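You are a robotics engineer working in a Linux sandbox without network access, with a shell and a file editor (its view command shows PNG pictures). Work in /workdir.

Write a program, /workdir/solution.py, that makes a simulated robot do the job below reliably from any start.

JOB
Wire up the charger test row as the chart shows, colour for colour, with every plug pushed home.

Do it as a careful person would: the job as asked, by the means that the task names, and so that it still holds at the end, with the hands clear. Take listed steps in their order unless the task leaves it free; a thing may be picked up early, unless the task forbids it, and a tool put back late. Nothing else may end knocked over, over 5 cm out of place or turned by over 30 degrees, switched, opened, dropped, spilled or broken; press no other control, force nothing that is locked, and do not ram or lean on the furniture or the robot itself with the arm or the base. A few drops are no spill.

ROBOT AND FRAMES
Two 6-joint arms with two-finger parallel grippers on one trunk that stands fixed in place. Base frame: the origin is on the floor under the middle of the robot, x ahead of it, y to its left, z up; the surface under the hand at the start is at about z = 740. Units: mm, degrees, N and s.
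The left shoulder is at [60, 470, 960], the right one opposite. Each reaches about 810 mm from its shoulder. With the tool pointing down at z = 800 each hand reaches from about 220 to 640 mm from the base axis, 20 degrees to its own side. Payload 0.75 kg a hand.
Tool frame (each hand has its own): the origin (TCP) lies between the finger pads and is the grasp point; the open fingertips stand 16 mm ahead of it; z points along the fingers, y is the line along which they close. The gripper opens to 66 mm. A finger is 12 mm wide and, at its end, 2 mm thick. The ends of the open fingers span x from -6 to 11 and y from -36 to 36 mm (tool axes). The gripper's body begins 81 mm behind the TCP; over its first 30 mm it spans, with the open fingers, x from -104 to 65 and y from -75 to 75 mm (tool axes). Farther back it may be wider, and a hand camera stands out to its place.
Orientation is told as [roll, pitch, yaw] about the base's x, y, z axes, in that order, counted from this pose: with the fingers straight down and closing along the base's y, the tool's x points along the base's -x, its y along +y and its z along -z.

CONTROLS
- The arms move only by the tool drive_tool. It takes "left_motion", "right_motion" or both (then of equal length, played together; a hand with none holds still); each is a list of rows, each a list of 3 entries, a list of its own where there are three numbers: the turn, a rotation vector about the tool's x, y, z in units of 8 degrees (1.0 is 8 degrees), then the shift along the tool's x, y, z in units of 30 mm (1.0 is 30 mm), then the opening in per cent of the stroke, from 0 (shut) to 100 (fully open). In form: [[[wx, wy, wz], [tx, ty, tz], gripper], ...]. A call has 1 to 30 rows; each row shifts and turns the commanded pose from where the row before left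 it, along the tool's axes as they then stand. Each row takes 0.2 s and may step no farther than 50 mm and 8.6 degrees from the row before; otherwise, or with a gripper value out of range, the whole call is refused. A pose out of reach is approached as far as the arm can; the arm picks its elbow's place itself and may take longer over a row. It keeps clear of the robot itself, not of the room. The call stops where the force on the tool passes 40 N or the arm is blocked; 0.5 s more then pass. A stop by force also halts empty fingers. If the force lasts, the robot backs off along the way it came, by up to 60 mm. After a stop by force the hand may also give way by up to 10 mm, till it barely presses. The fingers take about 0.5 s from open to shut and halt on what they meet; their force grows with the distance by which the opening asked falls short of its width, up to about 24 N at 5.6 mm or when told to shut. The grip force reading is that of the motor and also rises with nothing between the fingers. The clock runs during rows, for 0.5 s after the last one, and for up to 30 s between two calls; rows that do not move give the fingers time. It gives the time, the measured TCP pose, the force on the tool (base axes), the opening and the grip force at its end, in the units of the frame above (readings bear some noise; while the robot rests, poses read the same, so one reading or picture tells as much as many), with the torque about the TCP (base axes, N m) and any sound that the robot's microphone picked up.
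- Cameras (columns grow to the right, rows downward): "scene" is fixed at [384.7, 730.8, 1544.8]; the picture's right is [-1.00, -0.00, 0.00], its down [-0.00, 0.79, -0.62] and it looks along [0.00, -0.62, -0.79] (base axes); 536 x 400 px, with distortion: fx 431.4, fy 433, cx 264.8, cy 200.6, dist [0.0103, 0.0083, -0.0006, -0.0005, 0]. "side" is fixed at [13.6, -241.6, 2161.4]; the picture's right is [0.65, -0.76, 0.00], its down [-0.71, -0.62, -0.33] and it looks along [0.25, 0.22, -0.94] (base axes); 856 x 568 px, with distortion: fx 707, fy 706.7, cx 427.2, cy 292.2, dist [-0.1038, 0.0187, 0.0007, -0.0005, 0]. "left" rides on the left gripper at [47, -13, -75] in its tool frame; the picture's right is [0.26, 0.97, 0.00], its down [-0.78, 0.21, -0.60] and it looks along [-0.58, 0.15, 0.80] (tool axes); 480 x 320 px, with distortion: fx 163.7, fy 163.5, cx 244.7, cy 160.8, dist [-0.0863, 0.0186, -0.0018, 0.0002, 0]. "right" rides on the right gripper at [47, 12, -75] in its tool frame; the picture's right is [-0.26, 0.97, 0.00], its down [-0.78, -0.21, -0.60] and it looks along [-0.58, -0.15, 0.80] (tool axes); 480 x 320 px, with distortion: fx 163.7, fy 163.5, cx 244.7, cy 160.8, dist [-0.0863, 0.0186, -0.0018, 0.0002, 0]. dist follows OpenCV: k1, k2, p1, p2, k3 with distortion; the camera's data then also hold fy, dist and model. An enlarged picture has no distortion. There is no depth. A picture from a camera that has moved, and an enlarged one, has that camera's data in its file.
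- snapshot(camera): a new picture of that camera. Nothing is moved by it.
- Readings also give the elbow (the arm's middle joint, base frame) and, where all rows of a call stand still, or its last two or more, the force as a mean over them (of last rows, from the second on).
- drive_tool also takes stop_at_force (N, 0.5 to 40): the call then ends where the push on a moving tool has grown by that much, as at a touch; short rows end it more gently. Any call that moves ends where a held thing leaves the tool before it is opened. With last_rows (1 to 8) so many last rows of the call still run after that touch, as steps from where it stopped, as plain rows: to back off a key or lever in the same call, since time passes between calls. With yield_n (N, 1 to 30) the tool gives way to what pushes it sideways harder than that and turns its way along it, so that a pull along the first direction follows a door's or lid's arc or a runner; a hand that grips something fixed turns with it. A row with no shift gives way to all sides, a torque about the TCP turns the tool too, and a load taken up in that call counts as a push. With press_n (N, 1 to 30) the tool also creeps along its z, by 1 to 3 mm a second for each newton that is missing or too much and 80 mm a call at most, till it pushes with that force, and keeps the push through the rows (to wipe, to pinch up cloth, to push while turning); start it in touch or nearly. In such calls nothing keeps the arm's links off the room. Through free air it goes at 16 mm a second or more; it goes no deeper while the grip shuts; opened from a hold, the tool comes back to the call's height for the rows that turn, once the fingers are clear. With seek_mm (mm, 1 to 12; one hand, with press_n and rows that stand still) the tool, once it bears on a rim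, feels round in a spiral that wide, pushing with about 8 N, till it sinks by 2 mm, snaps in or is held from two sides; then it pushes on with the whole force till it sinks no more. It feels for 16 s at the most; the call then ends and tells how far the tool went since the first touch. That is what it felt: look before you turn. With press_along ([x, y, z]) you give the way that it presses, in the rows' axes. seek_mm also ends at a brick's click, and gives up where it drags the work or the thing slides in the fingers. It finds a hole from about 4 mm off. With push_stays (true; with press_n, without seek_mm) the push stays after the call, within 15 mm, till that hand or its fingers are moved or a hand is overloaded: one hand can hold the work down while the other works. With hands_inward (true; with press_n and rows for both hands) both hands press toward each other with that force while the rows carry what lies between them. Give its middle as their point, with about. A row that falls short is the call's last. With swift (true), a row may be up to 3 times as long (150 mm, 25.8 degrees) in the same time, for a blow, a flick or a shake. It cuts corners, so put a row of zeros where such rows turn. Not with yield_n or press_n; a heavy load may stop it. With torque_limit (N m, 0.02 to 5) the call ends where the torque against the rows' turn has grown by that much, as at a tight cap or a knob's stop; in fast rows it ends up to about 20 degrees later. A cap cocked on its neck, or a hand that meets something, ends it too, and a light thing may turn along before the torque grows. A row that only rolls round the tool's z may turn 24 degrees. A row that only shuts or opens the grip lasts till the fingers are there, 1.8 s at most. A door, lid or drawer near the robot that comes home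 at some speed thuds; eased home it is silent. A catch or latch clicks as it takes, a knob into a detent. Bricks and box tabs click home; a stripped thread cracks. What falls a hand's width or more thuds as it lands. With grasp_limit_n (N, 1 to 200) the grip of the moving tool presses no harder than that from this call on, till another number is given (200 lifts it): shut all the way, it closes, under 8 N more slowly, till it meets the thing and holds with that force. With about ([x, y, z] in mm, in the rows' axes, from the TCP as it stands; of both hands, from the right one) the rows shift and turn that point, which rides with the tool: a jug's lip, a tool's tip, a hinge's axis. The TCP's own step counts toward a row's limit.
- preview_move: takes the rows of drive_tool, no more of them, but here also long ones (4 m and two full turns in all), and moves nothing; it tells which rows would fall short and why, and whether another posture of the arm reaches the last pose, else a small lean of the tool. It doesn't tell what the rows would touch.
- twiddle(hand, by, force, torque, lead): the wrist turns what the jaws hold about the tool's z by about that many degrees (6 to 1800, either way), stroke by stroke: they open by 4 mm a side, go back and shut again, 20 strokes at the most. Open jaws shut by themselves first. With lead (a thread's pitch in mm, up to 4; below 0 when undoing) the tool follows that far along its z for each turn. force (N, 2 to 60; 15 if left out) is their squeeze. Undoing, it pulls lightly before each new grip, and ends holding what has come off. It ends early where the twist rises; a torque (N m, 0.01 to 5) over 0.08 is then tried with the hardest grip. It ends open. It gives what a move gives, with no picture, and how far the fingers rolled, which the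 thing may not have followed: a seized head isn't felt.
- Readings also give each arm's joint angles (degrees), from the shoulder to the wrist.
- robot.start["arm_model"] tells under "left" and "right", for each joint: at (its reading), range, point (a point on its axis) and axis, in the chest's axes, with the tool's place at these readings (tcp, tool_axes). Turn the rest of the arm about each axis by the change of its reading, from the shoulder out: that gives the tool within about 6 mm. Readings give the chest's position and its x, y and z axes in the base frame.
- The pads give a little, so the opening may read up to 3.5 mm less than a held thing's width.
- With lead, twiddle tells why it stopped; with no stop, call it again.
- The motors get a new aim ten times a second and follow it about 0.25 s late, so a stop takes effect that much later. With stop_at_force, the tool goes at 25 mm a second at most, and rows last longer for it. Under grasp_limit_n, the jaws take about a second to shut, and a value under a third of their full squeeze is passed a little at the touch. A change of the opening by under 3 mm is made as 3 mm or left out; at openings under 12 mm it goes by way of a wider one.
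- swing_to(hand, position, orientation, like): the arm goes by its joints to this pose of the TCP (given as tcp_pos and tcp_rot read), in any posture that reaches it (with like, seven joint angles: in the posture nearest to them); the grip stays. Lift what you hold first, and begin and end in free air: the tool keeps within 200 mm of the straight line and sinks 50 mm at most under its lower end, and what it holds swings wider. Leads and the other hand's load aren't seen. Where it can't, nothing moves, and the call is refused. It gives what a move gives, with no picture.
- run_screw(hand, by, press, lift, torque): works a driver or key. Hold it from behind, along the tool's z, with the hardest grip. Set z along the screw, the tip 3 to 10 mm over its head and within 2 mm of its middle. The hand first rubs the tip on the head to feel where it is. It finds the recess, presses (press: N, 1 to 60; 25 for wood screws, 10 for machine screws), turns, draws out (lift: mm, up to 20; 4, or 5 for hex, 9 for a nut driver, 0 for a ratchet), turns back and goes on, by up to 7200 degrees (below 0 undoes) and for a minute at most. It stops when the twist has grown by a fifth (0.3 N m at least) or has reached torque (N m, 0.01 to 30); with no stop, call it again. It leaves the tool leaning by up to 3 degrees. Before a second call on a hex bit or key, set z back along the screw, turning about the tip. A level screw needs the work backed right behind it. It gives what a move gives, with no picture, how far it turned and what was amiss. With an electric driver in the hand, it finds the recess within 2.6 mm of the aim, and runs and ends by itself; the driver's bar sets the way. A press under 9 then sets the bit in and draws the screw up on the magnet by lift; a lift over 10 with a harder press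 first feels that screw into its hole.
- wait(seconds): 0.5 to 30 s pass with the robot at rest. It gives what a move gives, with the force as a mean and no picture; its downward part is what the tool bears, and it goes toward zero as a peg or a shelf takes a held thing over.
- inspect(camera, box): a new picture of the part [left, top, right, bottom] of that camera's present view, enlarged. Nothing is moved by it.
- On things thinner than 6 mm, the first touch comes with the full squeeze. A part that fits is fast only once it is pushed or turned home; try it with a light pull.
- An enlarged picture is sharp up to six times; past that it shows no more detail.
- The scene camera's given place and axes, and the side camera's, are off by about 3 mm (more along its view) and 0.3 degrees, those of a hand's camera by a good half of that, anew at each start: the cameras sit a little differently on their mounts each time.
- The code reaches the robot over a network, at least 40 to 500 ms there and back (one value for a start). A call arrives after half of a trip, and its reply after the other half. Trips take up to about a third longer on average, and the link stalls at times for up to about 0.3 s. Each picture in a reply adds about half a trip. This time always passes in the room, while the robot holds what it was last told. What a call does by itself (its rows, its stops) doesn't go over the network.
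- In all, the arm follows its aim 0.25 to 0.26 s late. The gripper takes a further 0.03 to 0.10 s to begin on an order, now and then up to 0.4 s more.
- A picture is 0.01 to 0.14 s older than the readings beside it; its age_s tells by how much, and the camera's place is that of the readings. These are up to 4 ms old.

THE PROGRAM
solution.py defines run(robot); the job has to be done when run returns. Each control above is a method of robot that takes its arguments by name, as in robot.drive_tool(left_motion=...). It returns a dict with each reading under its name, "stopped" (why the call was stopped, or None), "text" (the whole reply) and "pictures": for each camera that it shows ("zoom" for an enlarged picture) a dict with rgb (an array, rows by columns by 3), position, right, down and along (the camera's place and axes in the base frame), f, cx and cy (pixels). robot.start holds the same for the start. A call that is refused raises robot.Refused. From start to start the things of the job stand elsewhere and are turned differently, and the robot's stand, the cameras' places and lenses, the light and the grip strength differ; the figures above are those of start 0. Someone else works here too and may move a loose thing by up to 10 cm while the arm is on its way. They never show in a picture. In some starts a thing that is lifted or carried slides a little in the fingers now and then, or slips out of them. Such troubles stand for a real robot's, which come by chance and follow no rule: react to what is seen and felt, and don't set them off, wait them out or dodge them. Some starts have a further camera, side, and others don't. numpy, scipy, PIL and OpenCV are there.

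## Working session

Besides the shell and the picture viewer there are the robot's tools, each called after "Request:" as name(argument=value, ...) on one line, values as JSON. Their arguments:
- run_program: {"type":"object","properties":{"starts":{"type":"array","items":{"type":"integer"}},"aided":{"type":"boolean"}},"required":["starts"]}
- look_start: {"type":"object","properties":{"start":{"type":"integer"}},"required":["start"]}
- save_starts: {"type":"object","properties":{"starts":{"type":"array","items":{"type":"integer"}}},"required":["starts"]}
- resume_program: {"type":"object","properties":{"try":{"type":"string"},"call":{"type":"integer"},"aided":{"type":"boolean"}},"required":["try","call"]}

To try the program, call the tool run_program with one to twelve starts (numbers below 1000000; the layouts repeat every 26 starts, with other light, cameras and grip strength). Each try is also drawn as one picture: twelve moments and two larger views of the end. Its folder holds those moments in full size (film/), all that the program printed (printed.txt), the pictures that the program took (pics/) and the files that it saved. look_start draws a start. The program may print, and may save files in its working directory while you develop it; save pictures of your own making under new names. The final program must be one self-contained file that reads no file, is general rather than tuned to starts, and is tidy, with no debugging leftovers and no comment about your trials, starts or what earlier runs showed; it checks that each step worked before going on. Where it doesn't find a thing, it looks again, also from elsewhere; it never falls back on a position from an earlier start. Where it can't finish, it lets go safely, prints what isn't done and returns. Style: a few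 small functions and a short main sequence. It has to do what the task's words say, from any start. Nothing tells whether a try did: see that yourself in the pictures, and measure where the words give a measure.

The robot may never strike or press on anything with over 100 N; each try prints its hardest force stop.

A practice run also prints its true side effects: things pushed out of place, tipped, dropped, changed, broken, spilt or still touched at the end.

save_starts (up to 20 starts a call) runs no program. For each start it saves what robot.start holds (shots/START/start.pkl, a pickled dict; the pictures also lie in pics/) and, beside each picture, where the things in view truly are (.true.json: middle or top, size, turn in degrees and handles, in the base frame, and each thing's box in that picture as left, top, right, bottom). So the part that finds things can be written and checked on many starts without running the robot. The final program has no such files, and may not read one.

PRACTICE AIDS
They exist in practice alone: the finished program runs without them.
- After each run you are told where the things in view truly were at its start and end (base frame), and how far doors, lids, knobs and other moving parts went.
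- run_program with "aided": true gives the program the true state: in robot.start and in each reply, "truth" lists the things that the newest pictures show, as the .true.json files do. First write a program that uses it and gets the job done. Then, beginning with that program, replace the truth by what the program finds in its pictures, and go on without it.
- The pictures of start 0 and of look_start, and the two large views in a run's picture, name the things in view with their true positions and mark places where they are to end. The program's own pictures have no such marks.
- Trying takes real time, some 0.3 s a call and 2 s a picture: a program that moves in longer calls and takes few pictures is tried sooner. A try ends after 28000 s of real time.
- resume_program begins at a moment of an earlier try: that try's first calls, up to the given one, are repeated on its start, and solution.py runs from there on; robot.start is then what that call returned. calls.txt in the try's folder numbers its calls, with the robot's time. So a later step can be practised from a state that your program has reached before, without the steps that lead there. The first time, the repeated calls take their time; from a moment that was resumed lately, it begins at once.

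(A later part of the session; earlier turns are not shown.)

```bash
cd /workdir && sed -n 480,916p src/job.py
```

```text
        cell.bench.mistaken += [(colour, other[:3, 3]) for other in near[:1]]
        return None
    return pose(seen[:3, 3], euler(roll_of(seen), 0, heading(seen)))


def sight_held(arm, colour, held, slack):
    """A picture of the plug in the fingers, and its pose there: None if it is not as it should be."""
    view = arm.look((arm.tool @ held)[:3, 3] + 8 * X, 4)
    rec_view(arm, view, ('held', colour, held, slack))  #D
    guesses = []
    for T, pitch in product(pinched(held, colour, arm.opening)[:2], (0, -9, 9, -18, 18)):
        guess = pose(T[:3, 3], euler(0, pitch, 0) @ T[:3, :3])
        guesses.append((inverse(arm.camera) @ guess, abs(pitch) / 8 + misfit(guess, colour, arm.opening)))
    fit = fit_plug(view, colour, guesses, spread([slack, 1.5, slack], [2 * slack, 2 * slack, 1]), slack)
    log('  held', colour, pp(arm.camera @ fit.pose), fit.found, round(fit.share, 2), 'merit', round(fit.merit, 1), 'open', arm.opening, 'moved', between(held, arm.camera @ fit.pose) * [1, 1, 1, 57, 57, 57])  #D
    view.plug = (colour, fit.pose)  #D
    return view, arm.camera @ fit.pose if fit.found >= 8 and fit.share > 0.45 else None


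def sight_seated(view, colour, socket):
    """The pose of the plug in a socket, or None if there is none."""
    rolls = (0,) if colour in USB else (0, -30, 30)
    guesses = [(inverse(view.pose) @ pose(-out * X) @ seated(socket, roll), 0) for out, roll in product((0, 5), rolls)]
    fit = fit_plug(view, colour, guesses, spread([3, 2, 0.8], [8, 2, 4]), 3, ['grey'] * (colour == 'black'))
    log('CHECK', colour, socket, fit.found, round(fit.share, 2), (view.pose @ fit.pose)[:3, 3] - seated(socket)[:3, 3], rpyof(view.pose @ fit.pose))  #D
    return view.pose @ fit.pose if fit.found > 15 and fit.share > 0.45 else None


def is_home(cell, socket, plug):
    return plug is not None and plug[0, 3] > -BODY - (1.2 if cell.reseats[socket] < 2 else 2.0)


def check_plug(cell, view, colour, socket):
    """See that a plug is home, with a closer look if in doubt, and else take it off the list of those that are."""
    if is_home(cell, socket, sight_seated(view, colour, socket)):
        return
    plug = sight_seated(overlook(cell, socket - 14 * X, 4, height=170), colour, socket)
    if not is_home(cell, socket, plug):
        log('LOST', colour, socket, plug is not None and round(plug[0, 3] + BODY, 1))  #D
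        cell.wired.remove(socket)
        cell.bench.disturb(colour, np.array(socket))
        if plug is not None and cell.tries[socket] < MOST_TRIES:
            cell.hanging.append(Job(colour, socket, rolled(unrolled(plug), wrapped(roll_of(plug), 90)), False))


def check_row(cell):
    """Look at every plug that was pushed in, box by box."""
    for middle in sorted((*STATIONS, SUPPLY, METER), reverse=cell.active.side == 'left'):
        ends = [(colour, end) for colour in LEADS for end in set(CHART[colour]) & cell.wired if abs(end[1] - middle) < 70]
        if ends:
            view = overlook(cell, np.mean([end for _, end in ends], axis=0) - 22 * X, 2.2, height=200)
            rec_view(cell.active, view, ('check', ends))  #D
            for colour, socket in ends:
                check_plug(cell, view, colour, socket)
    return True


# ---------------------------------------------------------------- handling

def lower(glide, give=1.2):
    """Bring a gliding hand down onto its target or onto what is in the way. Gives how far above the target it ends."""
    free = None
    for _ in range(10):
        error = glide.error
        if error[2] < give and np.hypot(*error[:2]) < 2.5:
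            break
        glide.step(-error * [1, 1, min(1, max(3, 0.55 * error[2]) / max(error[2], 1e-6))], gain=0.5)
        log('    l', glide.error, glide.push, glide.arm.force)  #D
        if free is None or glide.error[2] < error[2] - 1.5:
            free = glide.lead, glide.push[2]
        elif glide.push[2] < free[1] - 3.5 or np.linalg.norm(glide.arm.force) > 27:
            glide.lead = free[0]
            glide.step(np.zeros(3))
            break
    log('  lowered', glide.error, glide.push)  #D
    return glide.error[2]


def dive(way, plug, opening):
    """Go to just over a plug with the jaws nearly shut, so that they part the cords that hang there, and open them."""
    way.arm.grip = WEDGE
    Glide(way.arm, 10 * Z, plug @ inverse(way.held), 24 * rolled(plug, twist(way.held))[:3, 2])
    way.arm.set_grip(opening)


def lift(arm, held, colour, neighbours=()):
    """Lift a gripped plug. Gives its pose in the tool's frame, and whether that is sure.
    If one of its neighbours comes up with it, it is put back."""
    start = arm.tool
    arm.shift(25 * Z, 50 * Z - 20 * (start @ held)[:3, 0])
    if arm.opening < 7:
        raise Setback('the fingers are empty')
    view, seen = sight_held(arm, colour, held, 2.5)
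    show(view, 'lifted_' + colour, plug=view.plug)  #D
    sighted = inverse(arm.camera) @ (held if seen is None else seen)
    if any(rides_on(view, sighted, colour, other) for other in neighbours):
        lower(Glide(arm, held[:3, 3], start, 14 * Z), give=2)
        raise Setback('another lead has come up with the plug')
    if seen is None or misfit(seen, colour, arm.opening) > 1.8:
        return pinched(held, colour, arm.opening)[0], False
    arm.calibration.centre(arm, sighted[:3, 3])
    return upright(arm.camera @ sighted, colour), True


def grasp(cell, way, colour, plug):
    """Come down around a plug, as a last look shows it, and grip it. Gives the glide and the hold."""
    arm, opening = cell.use(way.arm), jaws(colour, way.held)
    dive(way, unrolled(plug), opening)
    view = arm.look(plug[:3, 3], 3.5)
    seen = sight_plug(view, colour, [(plug, -2), *resting_poses(plug, colour, view.pose[:3, 3])], 3, least=3)
    if seen is None or abs(wrapped(roll_of(seen) - roll_of(plug), period(colour))) > 30:
        raise Setback('the plug is not as it was')
    pitch = -np.degrees(np.arcsin(seen[2, 0]))
    goals = [pose(seen[:3, 3], euler(0, share * pitch, heading(seen))) @ inverse(way.held) for share in (1, 0.5, 0)]
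    goal = next((T for T in goals if cell.effort(arm, T, opening, margin=2) < 3.5), goals[-1])
    glide = Glide(arm, 10 * Z, goal, 15 * Z)
    if lower(glide) > 6:
        raise Setback('something is under the fingers')
    arm.set_grip(0)
    return glide, inverse(arm.tool) @ seen


def pick(cell, job, way):
    """Take a plug up from the bench or out of a socket. Gives its pose in the tool's frame, and whether that is sure."""
    colour, socket, plug, _ = job
    neighbours = cell.bench.neighbours(colour, plug) if may_tug(cell, job) else ()
    cell.fumbles[socket] += 1
    cell.visited[colour].append(plug[:3, 3])
    _, held = grasp(cell, way, colour, plug)
    cell.bench.disturb(colour, plug[:3, 3])
    if is_in_socket(plug):
        way.arm.shift(-22 * X, pace=5)
    held, sure = lift(way.arm, held, colour, neighbours)
    cell.fumbles[socket] = 0
    return held, sure


def is_askew(held, wanted):
    step = between(wanted, held)
    return abs(twist(held)) > 7 or abs(np.degrees(step[4])) > 12 or tilt_of(held) > 43 or step[2] < -2.8


def settle(arm, held, wanted, colour, spot):
    """Press a plug that is askew in the fingers flat on the bench under a light grip, and take it firmly again."""
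    log('  settle', pp(spot), 'twist', twist(held), 'step', between(wanted, held) * [1, 1, 1, 57, 57, 57])  #D
    goal = spot @ inverse(wanted)
    glide = Glide(arm, 10 * Z, raised(goal, max(0, -underside(goal @ held, colour))), 12 * Z)
    lower(glide)
    arm.set_grip(0, force=4)
    try:
        for force in (4, 7, 10, 13):
            glide.press(-force * Z)
            if apply(arm.tool, 10 * Z)[2] < apply(goal, 10 * Z)[2]:
                break
    finally:
        arm.set_grip(0)
    tool = arm.tool
    return lift(arm, inverse(tool) @ lying(*(tool @ held)[:2, 3], heading(spot)), colour)


def let_go(arm, opening):
    """Take the strain off the hand, open it and lift it away."""
    arm.relax()
    arm.set_grip(min(66, opening))
    back = -20 * arm.tool[:3, 2]
    arm.shift(back, back + 45 * Z)


def lay_down(cell, job, arm, held):
    goal = staging_pose(cell, job._replace(plug=rolled(unrolled(arm.tool @ held), roll_of(job.plug))), arm, held)
    log('  lay down', pp(goal @ held), 'twist', twist(held))  #D
    lower(Glide(arm, held[:3, 3], goal, 14 * Z), give=1.5)
    let_go(arm, jaws(job.colour, held))
    view = arm.look((goal @ held)[:3, 3], 1.6, balance=True)
    cell.note(view)
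    show(view, 'laid_' + job.colour)  #D


def turn_over(cell, job, way):
    """Take a plug that lies on its side by the neck and lay it flat."""
    cell.fumbles[job.socket] += 1
    _, held = grasp(cell, way, job.colour, job.plug)
    cell.bench.disturb(job.colour, job.plug[:3, 3])
    log('  opening', way.arm.opening); show(way.arm.look(job.plug[:3, 3], 3), 'pinch')  #D
    if not 0.3 < way.arm.opening < 8:
        raise Setback('the fingers have not got the neck')
    way.arm.shift(30 * Z)
    cell.fumbles[job.socket] = 0
    lay_down(cell, job, way.arm, upright(held, job.colour))


def tug(cell, job, end, point):
    """Draw a lead's end to an open place by its cord, taking that near a point. False if no piece of it is free."""
    colour = job.colour
    cell.tugs[job.socket] += 1
    known = cell.bench.own(colour)
    way, piece = tugging_way(cell, colour, point, known)
    if way.kind:
        look_closely(cell, way, piece)
        way, piece = tugging_way(cell, colour, piece[:3, 3], known)
    if not way.kind:
        log('  no tug')  #D
        return False
    arm, shift = cell.use(way.arm), tug_shift(cell, job, way, piece, end)
    log('  tug', colour, pp(piece), way.arm.side, way.cost, 'by', shift); showmap(cell)  #D
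    cell.visited[colour].append(piece[:3, 3])
    arm.grip = PINCH
    lower(Glide(arm, 10 * Z, raised(piece, -2.5) @ inverse(way.held), 24 * Z), give=0)
    arm.set_grip(0)
    log('  opening', arm.opening); show(arm.look(piece[:3, 3], 3), 'pinch')  #D
    cell.bench.disturb(colour, end)
    if not 0.3 < arm.opening < 4.5:
        raise Setback('the fingers have not got one cord')
    arm.shift(20 * Z, shift + 20 * Z, shift + 10 * Z)
    let_go(arm, PINCH)
    cell.fumbles[job.socket] = 0
    overlook(cell, np.r_[trailed(piece[:3, 3], piece[None, :3, 3] + shift, end)[0, :2], 0], 1.7)
    return True


def feed(glide, roll, advance, gain=0.4):
    """One step toward the socket, on a ramp from below that keeps the socket in the camera's sight."""
    error = glide.error
    error = error + euler(roll, 0, 0) @ Z * np.interp(error[0] + advance, (-16, -5), (5, 0))
    glide.step(np.r_[advance, -error[1:]], gain)
    log('    g', glide.error, glide.push, glide.arm.force)  #D


def line_up(arm, held, colour, socket, roll, offset):
    """Bring the tip up to the socket, going by a picture of both. Gives the glide and the hold."""
    goal, lean = pose(socket + offset - TIP * X, euler(roll, 0, 0)), roll + twist(held)
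    glide = Glide(arm, apply(held, TIP * X), goal @ inverse(held), euler(lean, 0, 0) @ [-28, 0, -5])
    for _ in range(12):
        feed(glide, lean, 3, gain=0.7)
        if glide.error[0] > -17:
            break
    view, seen = sight_held(arm, colour, held, 1.5)
    if seen is None or not 10 < tilt_of(seen) < 48:
        show(view, 'badheld_' + colour, plug=view.plug)  #D
        raise Setback('the plug has shifted in the fingers')
    view.hide(apply(inverse(arm.camera) @ seen, corners(-half_size(colour), half_size(colour))), 2)
    outline = partial(row_outline, around=socket, radius=9)
    fit = fit_edges(view, outline, view.pose, spread(1.2, 0.05), (15, 10, 6, 3, 3), 0.2)
    shift = (fit.pose @ inverse(view.pose)) if fit.found >= 7 else np.eye(4)
    log('  socket', fit.found, round(fit.share, 2), apply(shift, socket) - socket)  #D
    view.pose = fit.pose; show(view, 'socket_' + colour, row=True, plug=view.plug)  #D
    glide.point, glide.target = apply(seen, TIP * X), apply(inverse(shift), socket + offset)
    return glide, seen


def enter(glide, lean):
    """Centre the tip before the socket and feed it in until it meets resistance. True if that is inside."""
    for step in range(22):
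        depth, off = glide.error[0], np.linalg.norm(glide.error[1:])
        if depth > -3.2 and off < 0.3 + 0.04 * step:
            break
        feed(glide, lean, np.interp(depth, (-7, -4, -2, 0), (2.2, 1.2, 0, -1)))
    free = glide.lead
    for _ in range(7):
        feed(glide, lean, 1.5)
        if glide.error[0] > 2.5:
            break
    glide.lead = free
    if glide.error[0] > -3:
        glide.press(6 * X)
    log('  entered', glide.error)  #D
    return glide.error[0] > 2.5


def press_home(glide):
    """Push straight on, ever harder, till the plug is heard to snap in. Shoulder and elbow take turns at the end.
    False if the tip turns out to be caught on the socket's rim."""
    snaps = glide.arm.sounds.count('snap')
    for force, resting in zip((12, 16, 20, 23, 25, 27, 29, 31, 33, 35), (None,) * 4 + (1, 2) * 3):
        if glide.arm.sounds.count('snap') > snaps or glide.error[0] > 18:
            break
        if glide.error[0] < (2 if force < 20 else 4.3):
            return False
        with suppress(Setback):
            glide.press(force * X, resting)
    return True


def reseat(cell, job, way):
    """Grip a plug that has come part way out of its socket and push it in again."""
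    glide, held = grasp(cell, way, job.colour, job.plug)
    glide.point, glide.target, glide.lead = apply(held, TIP * X), np.array(job.socket), np.zeros(3)
    press_home(glide)
    log('RESEATED', job.colour, job.socket)  #D
    let_go(way.arm, jaws(job.colour) - 2)


def insert(cell, job, arm, held):
    """Carry a held plug to its socket and push it home. Gives its last pose in the fingers."""
    colour, socket, _, _ = job
    cost, roll = best_roll(cell, arm, held, colour, socket)
    log('  insert cost', cost, 'roll', roll)  #D
    if cost == np.inf:
        raise Setback('no way to the socket with this hold')
    arm.travel(arm.above(arm.posture(pose(socket - (TIP + 28) * X, euler(roll, 0, 0)) @ inverse(held))), pace=25)
    fit = cell.calibration.update(arm, arm.look())
    log('  cal', fit and (fit.found, round(fit.share, 2)), arm.joints)  #D
    snaps, offsets, pushes = cell.heard('snap'), [0 * Z, Z, -Z, Y, -Y], 0
    for _ in range(6):
        glide, seen = line_up(arm, held, colour, socket, roll, offsets[0])
        askew, held = np.degrees(np.linalg.norm(between(held, seen)[3:])), seen
        if askew < 5:
            offsets = offsets[1:] + offsets[:1]
            with suppress(Setback):
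                if enter(glide, roll + twist(held)):
                    pushes += press_home(glide)
        if cell.heard('snap') > snaps:
            cell.wired.add(socket)
            log('HOME', colour, socket)  #D
            return held
        arm.relax()
        arm.shift(-(12 + max(0, glide.error[0])) * X, pace=4)
        if pushes == 2:
            break
    cell.tries[socket, arm] += 1
    log('  FAILED')  #D
    return held


def carry(cell, job, way):
    """Take a plug to its socket if the way and the grasp allow it, else lay it down where it is handier."""
    arm, colour, plug = way.arm, job.colour, job.plug
    held, sure = pick(cell, job, way)
    try:
        if way.kind == 'insert' and abs(twist(held)) < 50 and (not sure or is_askew(held, hold(way.tilt))):
            spot = lying(min(plug[0, 3], -45), plug[1, 3], heading(plug))
            held, sure = settle(arm, held, hold(way.tilt), colour, spot)
        if way.kind == 'insert' and sure:
            held = insert(cell, job, arm, held)
    except Setback:
        log('  SETBACK', sys.exc_info()[1])  #D
        if arm.opening < 7:
            raise
    if job.socket in cell.wired:
        let_go(arm, jaws(colour) - 2)
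    else:
        lay_down(cell, job, arm, held)


def prepare_spot(cell, job, way):
    """Look afresh at where the plug is likely to be laid down."""
    held = upright(rolled(way.held, roll_of(job.plug)), job.colour)
    for _ in range(3):
        spot = (staging_pose(cell, job, way.arm, held) @ held)[:3, 3] * [1, 1, 0]
        if cell.bench.stale[cell.bench.within(spot, 35)].mean() < 0.2:
            break
        overlook(cell, spot, 1.7)


def look_for(cell, job):
    """Search for a plug that is not on the map, and draw its lead out if it doesn't show."""
    survey(cell, job.colour)
    if not cell.bench.plugs(job.colour):
        cell.tries[job.socket] += 1
        end = cell.bench.lost_end(job.colour)
        if not tug(cell, job, end, end):
            cell.bench.disturb(job.colour, end)


def work_on(cell, job):
    """Bring a plug one step nearer to being home in its socket."""
    colour, socket, plug, _ = job
    log('JOB', colour, socket, plug is not None and pp(plug), 'ASIDE' * job.aside, 'try', cell.tries[socket], 't', max(a.reply['time'] for a in cell.arms), 'call', REC['n'])  #D
    if plug is None:
        return look_for(cell, job)
    plug = plug if is_in_socket(plug) else examine(cell, job)
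    if plug is None:
        return
    job = job._replace(plug=plug)
    way = plan(cell, job)
    log('  plan', way.kind, way.arm and way.arm.side, round(way.cost, 2), way.kind and (way.tilt, round(twist(way.held))), 'lies', rpyof(job.plug)[0], 'clutter', round(100 * cell.bench.clutter(colour, job.plug)), round(100 * cell.bench.cover(colour, job.plug)))  #D
    cell.tries[socket] += 1
    if is_in_socket(plug):
        cell.reseats[socket] += 1
        if cell.reseats[socket] % 3 or not way.kind:
            cell.wired.add(socket)
            return way.kind and reseat(cell, job, way)
    elif not way.kind or may_tug(cell, job) and is_buried(cell, job):
        if tug(cell, job, plug[:3, 3], apply(plug, -55 * X)) or not way.kind:
            return
    if way.kind != 'insert':
        prepare_spot(cell, job, way)
    (turn_over if way.kind == 'turn' else carry)(cell, job, way)


def attempt(cell, step, *arguments):
    """Do a step. If it goes wrong, free the hand and give None."""
    try:
        return step(cell, *arguments)
    except Setback:
        log('  SETBACK outer', sys.exc_info()[1])  #D
        for _ in range(2 * bool(cell.active)):
            with suppress(Setback):
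                return let_go(cell.active, cell.active.opening + 10)


def wire_up(cell):
    """Work until a last look finds nothing left to do. The row is also checked whenever a plug is heard to pop out."""
    checked, pops = False, 0
    for _ in range(300):
        job = fresh_job(cell) if cell.heard('pop') == pops else None
        if job:
            checked = False
            attempt(cell, work_on, job)
        elif checked and cell.heard('pop') == pops:
            break
        else:
            pops = cell.heard('pop')
            checked = attempt(cell, check_row)
        rec_save()  #D
        if time.time() - T0 > 2000: break  #D


def finish(cell):
    for arm in cell.arms:
        cell.active = arm
        attempt(cell, Cell.park, arm)
    for colour in LEADS:
        if cell.open_sockets(colour):
            print(f'Not done: {len(cell.open_sockets(colour))} plug(s) of the {colour} lead are not home.')


def run(robot):
    record(robot)  #D
    cell = Cell(robot, locate_row(robot))
    attempt(cell, calibrate)
    survey(cell)
    showmap(cell)  #D
    wire_up(cell)
    finish(cell)
    log('END', len(cell.wired), {c: cell.open_sockets(c) for c in LEADS if cell.open_sockets(c)}, 'real', time.time() - T0)  #D
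    final_pictures(robot, cell); rec_save()  #D
```

```bash
cd /workdir && cat src/vision.py
```

```text
# ---------------------------------------------------------------- pictures

def sample(image, uv):
    flat = np.asarray(uv, np.float32).reshape(-1, uv.shape[-2], 2)
    values = cv2.remap(image, flat, None, cv2.INTER_LINEAR)
    return values.reshape(uv.shape[:-1] + image.shape[2:])


def tone_features(rgb):
    """Two log chromas and a down-weighted log brightness."""
    r, g, b = np.moveaxis(np.log(np.maximum(rgb, 0) + 12), -1, 0)
    return np.stack([r - g, b - g, 0.3 * (r + g + b) / 3], -1)


def tone_gaps(rgb, backdrop=()):
    """How far colours are from each lead's and, last, from the bare bench's or a backdrop's."""
    features = tone_features(rgb)
    gaps = [np.linalg.norm(features - tone_features(TONES[name]), axis=-1)
            for name in (*LEADS, 'wood', 'shade', *backdrop)]
    return np.array(gaps[:len(LEADS)] + [np.min(gaps[len(LEADS):], axis=0)])


class View:
    """An undistorted picture, balanced on the bench's wood. pose is the camera's in the row's frame."""

    def __init__(self, picture, gains=1.0, balance=True):
        self.f, self.centre = picture['f'], np.array([picture['cx'], picture['cy']])
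        axes = np.transpose([picture['right'], picture['down'], picture['along']])
        self.told = pose(picture['position'], Rotation.from_matrix(axes).as_matrix())
        self.pose = self.told
        rgb = cv2.GaussianBlur(np.asarray(picture['rgb'], np.float32), (0, 0), 0.6)
        self.gains = np.ones(3) * gains
        few = rgb[::4, ::4].reshape(-1, 3)
        for tolerance in (0.2, 0.08) if balance else ():
            gap = tone_features(few * self.gains) - tone_features(TONES['wood'])
            wood = (np.hypot(gap[:, 0], gap[:, 1]) < tolerance) & (abs(gap[:, 2]) < 0.18)
            if wood.mean() > 0.1:
                self.gains = TONES['wood'] / np.median(few[wood], axis=0)
        self.rgb = (rgb * self.gains).astype(np.float32)
        self.clear = np.zeros(rgb.shape[:2], np.float32)
        self.clear[2:-2, 2:-2] = 1

    def pixels(self, points):
        """Where points given in the camera's axes show."""
        return self.f * points[..., :2] / np.maximum(points[..., 2:], 1) + self.centre

    def hide(self, points, margin=0):
        """Leave out the hull of points given in the camera's axes."""
        hull = cv2.convexHull(np.round(self.pixels(points)).astype(np.int32))
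        cv2.fillConvexPoly(self.clear, hull, 0)
        if margin >= 1:
            cv2.polylines(self.clear, [hull], True, 0, int(2 * margin))

    def shows(self, uv):
        return sample(self.clear, uv) > 0.99

    def likeness(self, colour, backdrop):
        """For each pixel, 0 to 1: how much nearer it is to a lead's colour than to any other."""
        gaps = tone_gaps(self.rgb, backdrop)
        own, other = gaps[LEADS.index(colour)], np.delete(gaps, LEADS.index(colour), 0).min(0)
        return np.clip(0.5 + 1.5 * (other - own) / (other + own + 1e-6), 0, 1).astype(np.float32)


Fit = namedtuple('Fit', 'pose covariance found share merit')


def lay_out(view, eye, outline):
    """An outline as a camera at eye sees it: its points in the camera's axes, pixels and normals."""
    points, tangents, across, weights, steps = outline(eye[:3, 3])
    local = apply(inverse(eye), points)
    uv = view.pixels(local)
    normals = unit(view.pixels(local + 0.1 * tangents @ eye[:3, :3]) - uv)[:, ::-1] * [1, -1]
    normals *= np.sign(((view.pixels(local + 0.1 * across @ eye[:3, :3]) - uv) * normals).sum(1))[:, None]
    return local, uv, normals, weights, steps


def edge_profiles(view, uv, normals, offsets, steps, likeness):
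    """Edge strength along each normal: by the expected colour step, or by leaving a plug's colour."""
    def at(image, shift):
        return sample(image, uv[:, None] + (offsets + shift)[None, :, None] * normals[:, None])

    change = (at(view.rgb, 0.8) - at(view.rgb, -0.8)) / (0.5 * (at(view.rgb, 2.5) + at(view.rgb, -2.5)) + 15)
    if likeness is None:
        strength = (change * steps[:, None]).sum(2) / (steps ** 2).sum(1)[:, None]
        return strength * (at(view.clear, 2) * at(view.clear, -2) > 0.99)
    strength = np.linalg.norm(change, axis=2) * np.clip(at(likeness, -2.5) - 0.8 * at(likeness, 2.5), 0, 1)
    return strength * (at(view.clear, -2) > 0.99)


def strongest(profiles, offsets):
    i = np.clip(profiles.argmax(1), 1, len(offsets) - 2)
    a, b, c = (profiles[np.arange(len(i)), i + k] for k in (-1, 0, 1))
    place = offsets[i] + (offsets[1] - offsets[0]) * np.clip((a - c) / np.minimum(2 * (a - 2 * b + c), -1e-9), -0.5, 0.5)
    return place, b * ((b >= a) & (b >= c) & (a > 0) & (c > 0))


def fit_edges(view, outline, guess, covariance, reaches, slack, likeness=None, start=None):
    """Move the camera's pose in a thing's frame until the thing's outline lies on the picture's edges.
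    reaches are the search distances in pixels, slack is the model's error in mm."""
    eye, prior = guess if start is None else start, np.linalg.inv(covariance)
    for reach in reaches:
        local, uv, normals, weights, steps = lay_out(view, eye, outline)
        seen = (local[:, 2] > 20) & view.shows(uv - 2 * normals) if len(uv) else np.zeros(0, bool)
        if seen.sum() < 8:
            return Fit(guess, covariance, 0, 0.0, -np.inf)
        local, uv, normals, weights = local[seen], uv[seen], normals[seen], weights[seen]
        offsets = np.arange(-reach - 0.5, reach + 0.6, 0.5)
        profiles = edge_profiles(view, uv, normals, offsets, None if steps is None else steps[seen], likeness)
        gaps, strength = strongest(profiles * np.exp(-0.2 * (offsets / reach) ** 2), offsets)
        noise = np.hypot(0.5, slack * view.f / local[:, 2])
        trust = weights * np.clip(strength / 0.2, 0, 1) ** 2 * (strength > 0.05) / noise ** 2
        sight = local / local[:, 2:]
        slope = np.c_[normals, -(normals * sight[:, :2]).sum(1)] * view.f / local[:, 2:]
        J = -np.c_[slope, np.cross(local, slope)]
        step, pull = np.zeros(6), prior @ between(eye, guess)
        for _ in range(6):
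            w = trust / (1 + ((gaps - J @ step) / (reach / 4)) ** 2)
            information = J.T @ (J * w[:, None]) + prior
            step = np.linalg.solve(information, J.T @ (w * gaps) + pull)
        eye = moved(eye, step)
    good = (strength > 0.05) & (abs(gaps - J @ step) < 0.6 + noise / 2)
    support = np.clip(strength / 0.15, 0, 1) / (1 + ((gaps - J @ step) / (0.5 + noise / 2)) ** 2)
    return Fit(eye, np.linalg.inv(information), int(good.sum()), float(good.mean()), float((support - 0.3).sum()))


def swing_search(view, eye, span):
    """The camera's pose, turned by up to span degrees, that lays most of the row's edges on the picture's."""
    local, uv, normals, weights, steps = lay_out(view, eye, row_outline)
    near = (local[:, 2] > 20) & np.all(abs(uv - view.centre) < 2 * view.f, axis=1)
    if near.sum() < 20:
        return eye
    local, normals, steps = local[near], normals[near], steps[near] / (steps[near] ** 2).sum(1)[:, None]
    grid = np.radians(np.linspace(-span, span, 2 * int(np.radians(span) * view.f / 2 + 1) + 1))
    turns = Rotation.from_rotvec(np.stack(np.meshgrid(grid, grid, grid[::2]), -1).reshape(-1, 3)).as_matrix()
    log = np.log(cv2.GaussianBlur(view.rgb, (0, 0), 1.0) + 15)
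    clear = cv2.erode(view.clear, np.ones((5, 5)))[..., None]
    gradient = [cv2.Sobel(log, -1, *order) / 8 * clear for order in ((1, 0), (0, 1))]
    scores = []
    for chunk in np.array_split(turns, len(turns) // 500 + 1):
        gx, gy = ((sample(g, view.pixels(local @ chunk)) * steps).sum(2) for g in gradient)
        along, aside = gx * normals[:, 0] + gy * normals[:, 1], gx * normals[:, 1] - gy * normals[:, 0]
        scores.append(np.clip(along - abs(aside), -0.02, 0.1).sum(1))
    return eye @ pose(axes=turns[np.concatenate(scores).argmax()])


def carried(covariance, T):
    """The covariance of steps in a frame's axes, told for the frame that lies at T in it."""
    R, (x, y, z) = T[:3, :3].T, T[:3, 3]
    A = np.block([[R, R @ np.array([[0, z, -y], [-z, 0, x], [y, -x, 0]])], [np.zeros((3, 3)), R]])
    return A @ covariance @ A.T


def fit_plug(view, colour, guesses, covariance, reach, backdrop=()):
    """The best pose of a plug in the camera's frame, refined from guesses that each come with a handicap.
    covariance is in the plug's axes, reach in mm."""
    likeness, fits = view.likeness(colour, backdrop), []
    for guess, handicap in guesses:
        pixels = max(3.0, reach * view.f / guess[2, 3])
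        fit = fit_edges(view, partial(plug_outline, colour=colour), inverse(guess), carried(covariance, inverse(guess)),
                        np.r_[pixels, np.geomspace(pixels, 2.5, 6), 2.5], 0.15, likeness)
        step = between(guess, inverse(fit.pose))
        strayed = step @ np.linalg.solve(covariance, step) / 4
        fits.append(fit._replace(pose=inverse(fit.pose), merit=fit.merit - handicap - strayed))
    return max(fits, key=lambda fit: fit.merit)


def rides_on(view, plug, colour, other):
    """Whether another lead shows at a lifted plug, too thick to be lying on the bench and longer than a glint."""
    scale, half = view.f / plug[2, 3], half_size(colour) + [0, 4, 2]
    near = np.zeros(view.clear.shape, np.uint8)
    cv2.fillConvexPoly(near, cv2.convexHull(np.int32(view.pixels(apply(plug, corners(-half - 10 * X, half - 4 * X))))), 1)
    mask = np.uint8((tone_gaps(view.rgb).argmin(0) == LEADS.index(other)) & (view.clear > 0))
    disc = cv2.getStructuringElement(cv2.MORPH_ELLIPSE, (max(1, int(1.6 * CORD * scale)),) * 2)
    count, parts = cv2.connectedComponents(cv2.morphologyEx(mask, cv2.MORPH_OPEN, disc))
    inside, outside = (np.bincount(parts[near == k], minlength=count)[1:] / scale ** 2 for k in (1, 0))
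    log('  rides', other, inside, outside)  #D
    return inside[outside > 5].sum() > 30


def underside(plug, colour):
    """The height of the lowest point of a plug's body."""
    return plug[2, 3] - abs(plug[2, :3]) @ (half_size(colour) - 2) - 2


def resting_poses(plug, colour, eye):
    """The ways in which a plug may lie, rolled by its cord or propped up, that show at one place from an eye."""
    sight = (eye - plug[:3, 3]) / (eye - plug[:3, 3])[2]
    rolls = (0, 22, -22, 55, -55, 90) if colour in USB else (0, 18, -18, 45)
    for roll, (pitch, lift, back) in product(rolls, ((0, 0, 0), (0, 0, 6), (18, 1, 0), (-12, 3, 0), (5, 7, 0))):
        T = pose(plug[:3, 3] - back * plug[:3, 0], euler(roll, pitch, heading(plug)))
        yield pose((lift - underside(T, colour)) * sight) @ T, min(abs(roll), 30) / 15 + abs(pitch) / 12 + lift / 4


def grid(corner, axes, size, cell):
    """Points of a level grid: rows run against x and columns against y from a corner, in these axes."""
    down, across = np.meshgrid(*((np.arange(int(s / cell)) + 0.5) * cell for s in size), indexing='ij')
    return corner - down[..., None] * axes[:, 0] - across[..., None] * axes[:, 1]


def colours_at(view, points, margin=0):
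    """The colours of points, and which of them show at least margin pixels clear of the fingers."""
    local = apply(inverse(view.pose), points)
    uv = view.pixels(local)
    clear = view.clear.copy()
    clear[2:-2, 2:-2] = cv2.erode(clear[2:-2, 2:-2], np.ones((2 * margin + 1,) * 2))
    return sample(view.rgb, uv), (sample(clear, uv) > 0.99) & (local[..., 2] > 20)


def hidden(points, sight, row, obstacles):
    """Which points have the stand or an obstacle in their line of sight."""
    blocked = crosses(apply(row, points), sight @ row[:3, :3].T, STAND[0], STAND[1] + 4)
    near = points[:, 0] > -130
    for low, high in obstacles:
        blocked[near] |= crosses(points[near], sight[near], low - 1, high + 1)
    return blocked


def find_row(view, cell=2.5):
    """Match the boxes' pale tops and their print in a view whose pose is in the base frame."""
    x, y = np.meshgrid(100 - np.arange(cell / 2, 110, cell), 390 - np.arange(cell / 2, 780, cell), indexing='ij')
    tops, ink = np.zeros((2,) + x.shape, np.float32)
    for low, high in BOXES:
        tops[(x > low[0]) & (x < high[0]) & (y > low[1]) & (y < high[1])] = 1
    for middle in STATIONS:
        ink[(abs(np.hypot(y - middle, x - 35) - 24) < 0.7 * cell) | ((abs(y - middle) < 7) & (abs(x - 35) < 12))] = 1
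    for middle in (SUPPLY, METER):
        ink[(abs(y - middle) < 70) & ((abs(x - 61) < 14) | (abs(x - 21) < 7))] = 1
    best = (-1.0, None)
    for yaw in np.arange(-20, 20.1, 1.5):
        axes = euler(0, 0, yaw)
        corner = axes @ [850, 650, BENCH_HEIGHT + 79]
        rgb, seen = colours_at(view, grid(corner, axes, (550, 1300), cell))
        log = np.log(rgb + 8)
        pale = np.clip(log[..., 2] - log[..., 0], -0.45, -0.1) * seen - 0.45 * ~seen
        light = log.mean(2)
        dark = np.minimum(cv2.morphologyEx(light, cv2.MORPH_CLOSE, np.ones((7, 7))) - light, 0.6) * (pale > -0.3)
        score = sum(cv2.matchTemplate(np.float32(image), pattern, cv2.TM_CCOEFF_NORMED)
                    for image, pattern in ((pale, tops), (cv2.blur(np.float32(dark), (3, 3)), ink)))
        _, peak, _, (j, i) = cv2.minMaxLoc(score)
        if peak > best[0]:
            best = (peak, pose(corner - axes @ [i * cell + 100, j * cell + 390, 79], axes))
    return best


BARE = len(LEADS)


def colour_mixes():
    """Labels and colours, relative to the wood's, of the leads in light, shade and glare, and of their blurred rims."""
    mixes = [(BARE, np.full(3, light)) for light in (0.6, 0.8, 1.0, 1.1)]
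    for label, colour in enumerate(LEADS):
        tone = TONES[colour]
        for look in (tone, tone * (1 if colour == 'white' else 0.7), 0.75 * tone + 64):
            mixes += [(label if share > (0.7 if colour == 'black' else 0.4) else BARE, 1 + share * (look / TONES['wood'] - 1))
                      for share in (0.15, 0.33, 0.5, 0.65, 0.8, 1)]
    return (np.array(column) for column in zip(*mixes))


def lead_labels(rgb, seen):
    """Which lead, or BARE, each seen cell of a view from above shows."""
    ratio = rgb / TONES['wood']
    light = ratio.mean(2)
    wood = seen & (np.ptp(ratio, axis=2) < 0.2 * light) & (light > 0.45)
    light[~wood] = np.median(light[wood]) if wood.any() else 1
    level = cv2.medianBlur(np.uint8(np.minimum(100 * light, 255)), 21) / 100
    labels, mixes = colour_mixes()
    dimmed = np.eye(3) - 0.7 / 3
    return labels[cKDTree(mixes @ dimmed).query(ratio[seen] / level[seen, None] @ dimmed)[1]]


class Bench:
    """A map of the bench top: the lead that each cell last showed, and whether it may have changed since."""
    CELL, CORNER = 1.5, np.array([120, 606, 6.0])
    POINTS = grid(CORNER, np.eye(3), (423, 1212), CELL)

    def __init__(self, row):
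        x, y = self.POINTS[..., 0], self.POINTS[..., 1]
        self.open = ((x < -3) | (abs(y) > BOXES[0][1][1] + 3)) & (apply(row, self.POINTS)[..., 0] > STAND[1][0] - 14)
        self.cells = np.full(x.shape, BARE)
        self.stale = self.open.copy()
        self.mistaken = []

    def within(self, point, radius):
        return np.linalg.norm(self.POINTS[..., :2] - point[:2], axis=2) < radius

    def paint(self, view, row, obstacles):
        rgb, seen = colours_at(view, self.POINTS, int(view.f / 40))
        seen &= self.open
        sight = unit(view.pose[:3, 3] - self.POINTS[seen])
        seen[seen] = (sight[:, 2] > 0.6) & ~hidden(self.POINTS[seen], sight, row, obstacles)
        self.cells[seen] = lead_labels(rgb, seen)
        self.stale[seen] = False

    def disturb(self, colour, point):
        """Note that a lead has been taken from a place, which may have moved anything."""
        self.cells[self.within(point, 45) & self.own(colour)] = BARE
        self.stale, self.mistaken = self.open.copy(), []

    def stalest(self, colour=None, reach=np.inf):
        """The place most worth a look: anywhere, or within some reach of a lead. None if all that is known."""
        stale = np.float32(cv2.morphologyEx(np.uint8(self.stale), cv2.MORPH_OPEN, np.ones((7, 7))))
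        if colour:
            known = cv2.morphologyEx(np.uint8(self.own(colour)), cv2.MORPH_OPEN, np.ones((2, 2)))
            known[self.within(np.mean(CHART[colour], axis=0), 30) & np.isinf(reach)] = 1
            gaps = np.minimum(cv2.distanceTransform(1 - known, cv2.DIST_L2, 3), 1000) * self.CELL
            stale *= (gaps < reach) / (1 + (gaps / 40) ** 2)
        else:
            stale *= abs(self.POINTS[..., 1]) < 500
        worth = cv2.blur(stale, (161, 81)) * (stale > 0) * (1 if colour else 1 + self.POINTS[..., 1] / 700)
        return self.POINTS.reshape(-1, 3)[worth.argmax()] if worth.any() else None

    def shares(self, mask, places, xs, ys):
        """For each place (x, y, yaw), the mean of a mask over a lattice of points laid there."""
        places = np.atleast_2d(places)
        lattice = np.array([complex(x, y) for x in xs for y in ys])
        at = (places[:, 0] + 1j * places[:, 1])[:, None] + np.exp(1j * np.radians(places[:, 2:])) * lattice
        uv = np.stack([self.CORNER[1] - at.imag, self.CORNER[0] - at.real], -1) / self.CELL - 0.5
        return sample(np.float32(mask), uv).mean(1)

    def own(self, colour):
        return self.cells == LEADS.index(colour)

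    def foreign(self, colour):
        """The cells of other leads, without specks and rims."""
        others = np.uint8(~self.own(colour) & (self.cells != BARE))
        return cv2.morphologyEx(others, cv2.MORPH_OPEN, np.ones((2, 2)))

    def plugs(self, colour):
        """Poses of the patches of a colour that are shaped like a plug with its cord, the best first."""
        own, half = np.float32(self.own(colour)), half_size(colour)[1]
        mass, soft = (cv2.GaussianBlur(own, (0, 0), size / self.CELL) for size in (5, 1.2))
        cord, covered = cv2.dilate(own, np.ones((3, 3))), self.foreign(colour)
        inside = np.linspace(-11, 11, 6), np.array([-1, 0, 1]) * (half / 3 + 2.5)
        found = []
        for peak in self.POINTS[(mass > 0.5) & (mass == cv2.dilate(mass, np.ones((15, 15))))][:40]:
            places = np.array(list(product(*(p + np.arange(-6, 7, 2) for p in peak[:2]), range(0, 360, 10))))
            body = self.shares(soft + 0.6 * covered, places, *inside)
            tail = self.shares(np.maximum(cord, 0.4 * covered), places, np.linspace(-36, -18, 7), [0])
            halo = self.shares(soft, places, (-32, -24, -8, 0, 8), (-half - 5, half + 5))
            nose = self.shares(soft, places, (27, 31, 35), (-6, -3, 0, 3, 6))
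            scores = body + 0.4 * tail - 0.6 * halo - 0.9 * nose - 0.1 * self.shares(soft, places, (17, 20), (-6, 0, 6))
            found.append((scores.max(), lying(*places[scores.argmax()])))
        plugs = []
        for score, plug in sorted(found, key=lambda match: -match[0]):
            taken = [other[:3, 3] for other in plugs] + [place for name, place in self.mistaken if name == colour]
            if score > 0.95 and all(distance(plug[:3, 3], place) > 16 for place in taken):
                plugs.append(plug)
        self.scores = sorted((round(float(f[0]), 2) for f in found), reverse=True)  #D
        return plugs

    def share(self, mask, T, xs, ys):
        return self.shares(mask, (*T[:2, 3], heading(T)), xs, ys)[0]

    def clutter(self, colour, plug, along=0.0):
        """The share of the fingers' way to a plug that other leads and its own cord take up."""
        xs, width = along + np.linspace(-8, 8, 9), half_size(colour)[1] + 10
        return (self.share(self.foreign(colour), plug, xs, np.linspace(-width, width, 23))
                + self.share(self.own(colour), plug, xs, (-width, 2 - width, width - 2, width)) / 4)

    def cover(self, colour, plug):
        """The share of a plug and its strain relief that other leads lie on."""
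        ys = np.linspace(-1, 1, 9) * (half_size(colour)[1] - 1.5)
        return self.share(self.foreign(colour), plug, np.linspace(-20, 10, 16), ys)

    def neighbours(self, colour, plug):
        """The other leads that come close to a plug."""
        foreign, lattice = self.foreign(colour), (np.linspace(-34, 8, 22), np.linspace(-20, 20, 21))
        return [other for other in LEADS if self.share(foreign * self.own(other), plug, *lattice) > 0.008]

    def cord_pieces(self, colour):
        """Poses of straight pieces of a lead's cord."""
        own, pieces = self.own(colour), []
        depth = cv2.distanceTransform(np.uint8(own), cv2.DIST_L2, 3)
        for point in self.POINTS[own & (depth == cv2.dilate(depth, np.ones((3, 3)))) & (depth < 3)]:
            if all(distance(point, other[:3, 3]) > 15 for other in pieces):
                places = [(*point[:2], yaw) for yaw in range(-90, 90, 6)]
                along = self.shares(depth, places, np.linspace(-14, 14, 15), [0])
                if self.shares(own, places[along.argmax()], np.linspace(-14, 14, 15), [0])[0] > 0.9:
                    pieces.append(lying(*places[along.argmax()], CORD))
        return pieces

    def lost_end(self, colour):
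        """Where a lead whose plug can't be made out most likely ends: at a doubtful patch, or far from its sockets."""
        doubtful = [place for name, place in self.mistaken if name == colour]
        points = [piece[:3, 3] for piece in self.cord_pieces(colour)] + [np.array(CHART[colour][0])]
        return doubtful[0] if doubtful else max(points, key=lambda point: distance(point, np.mean(CHART[colour], axis=0)))
```

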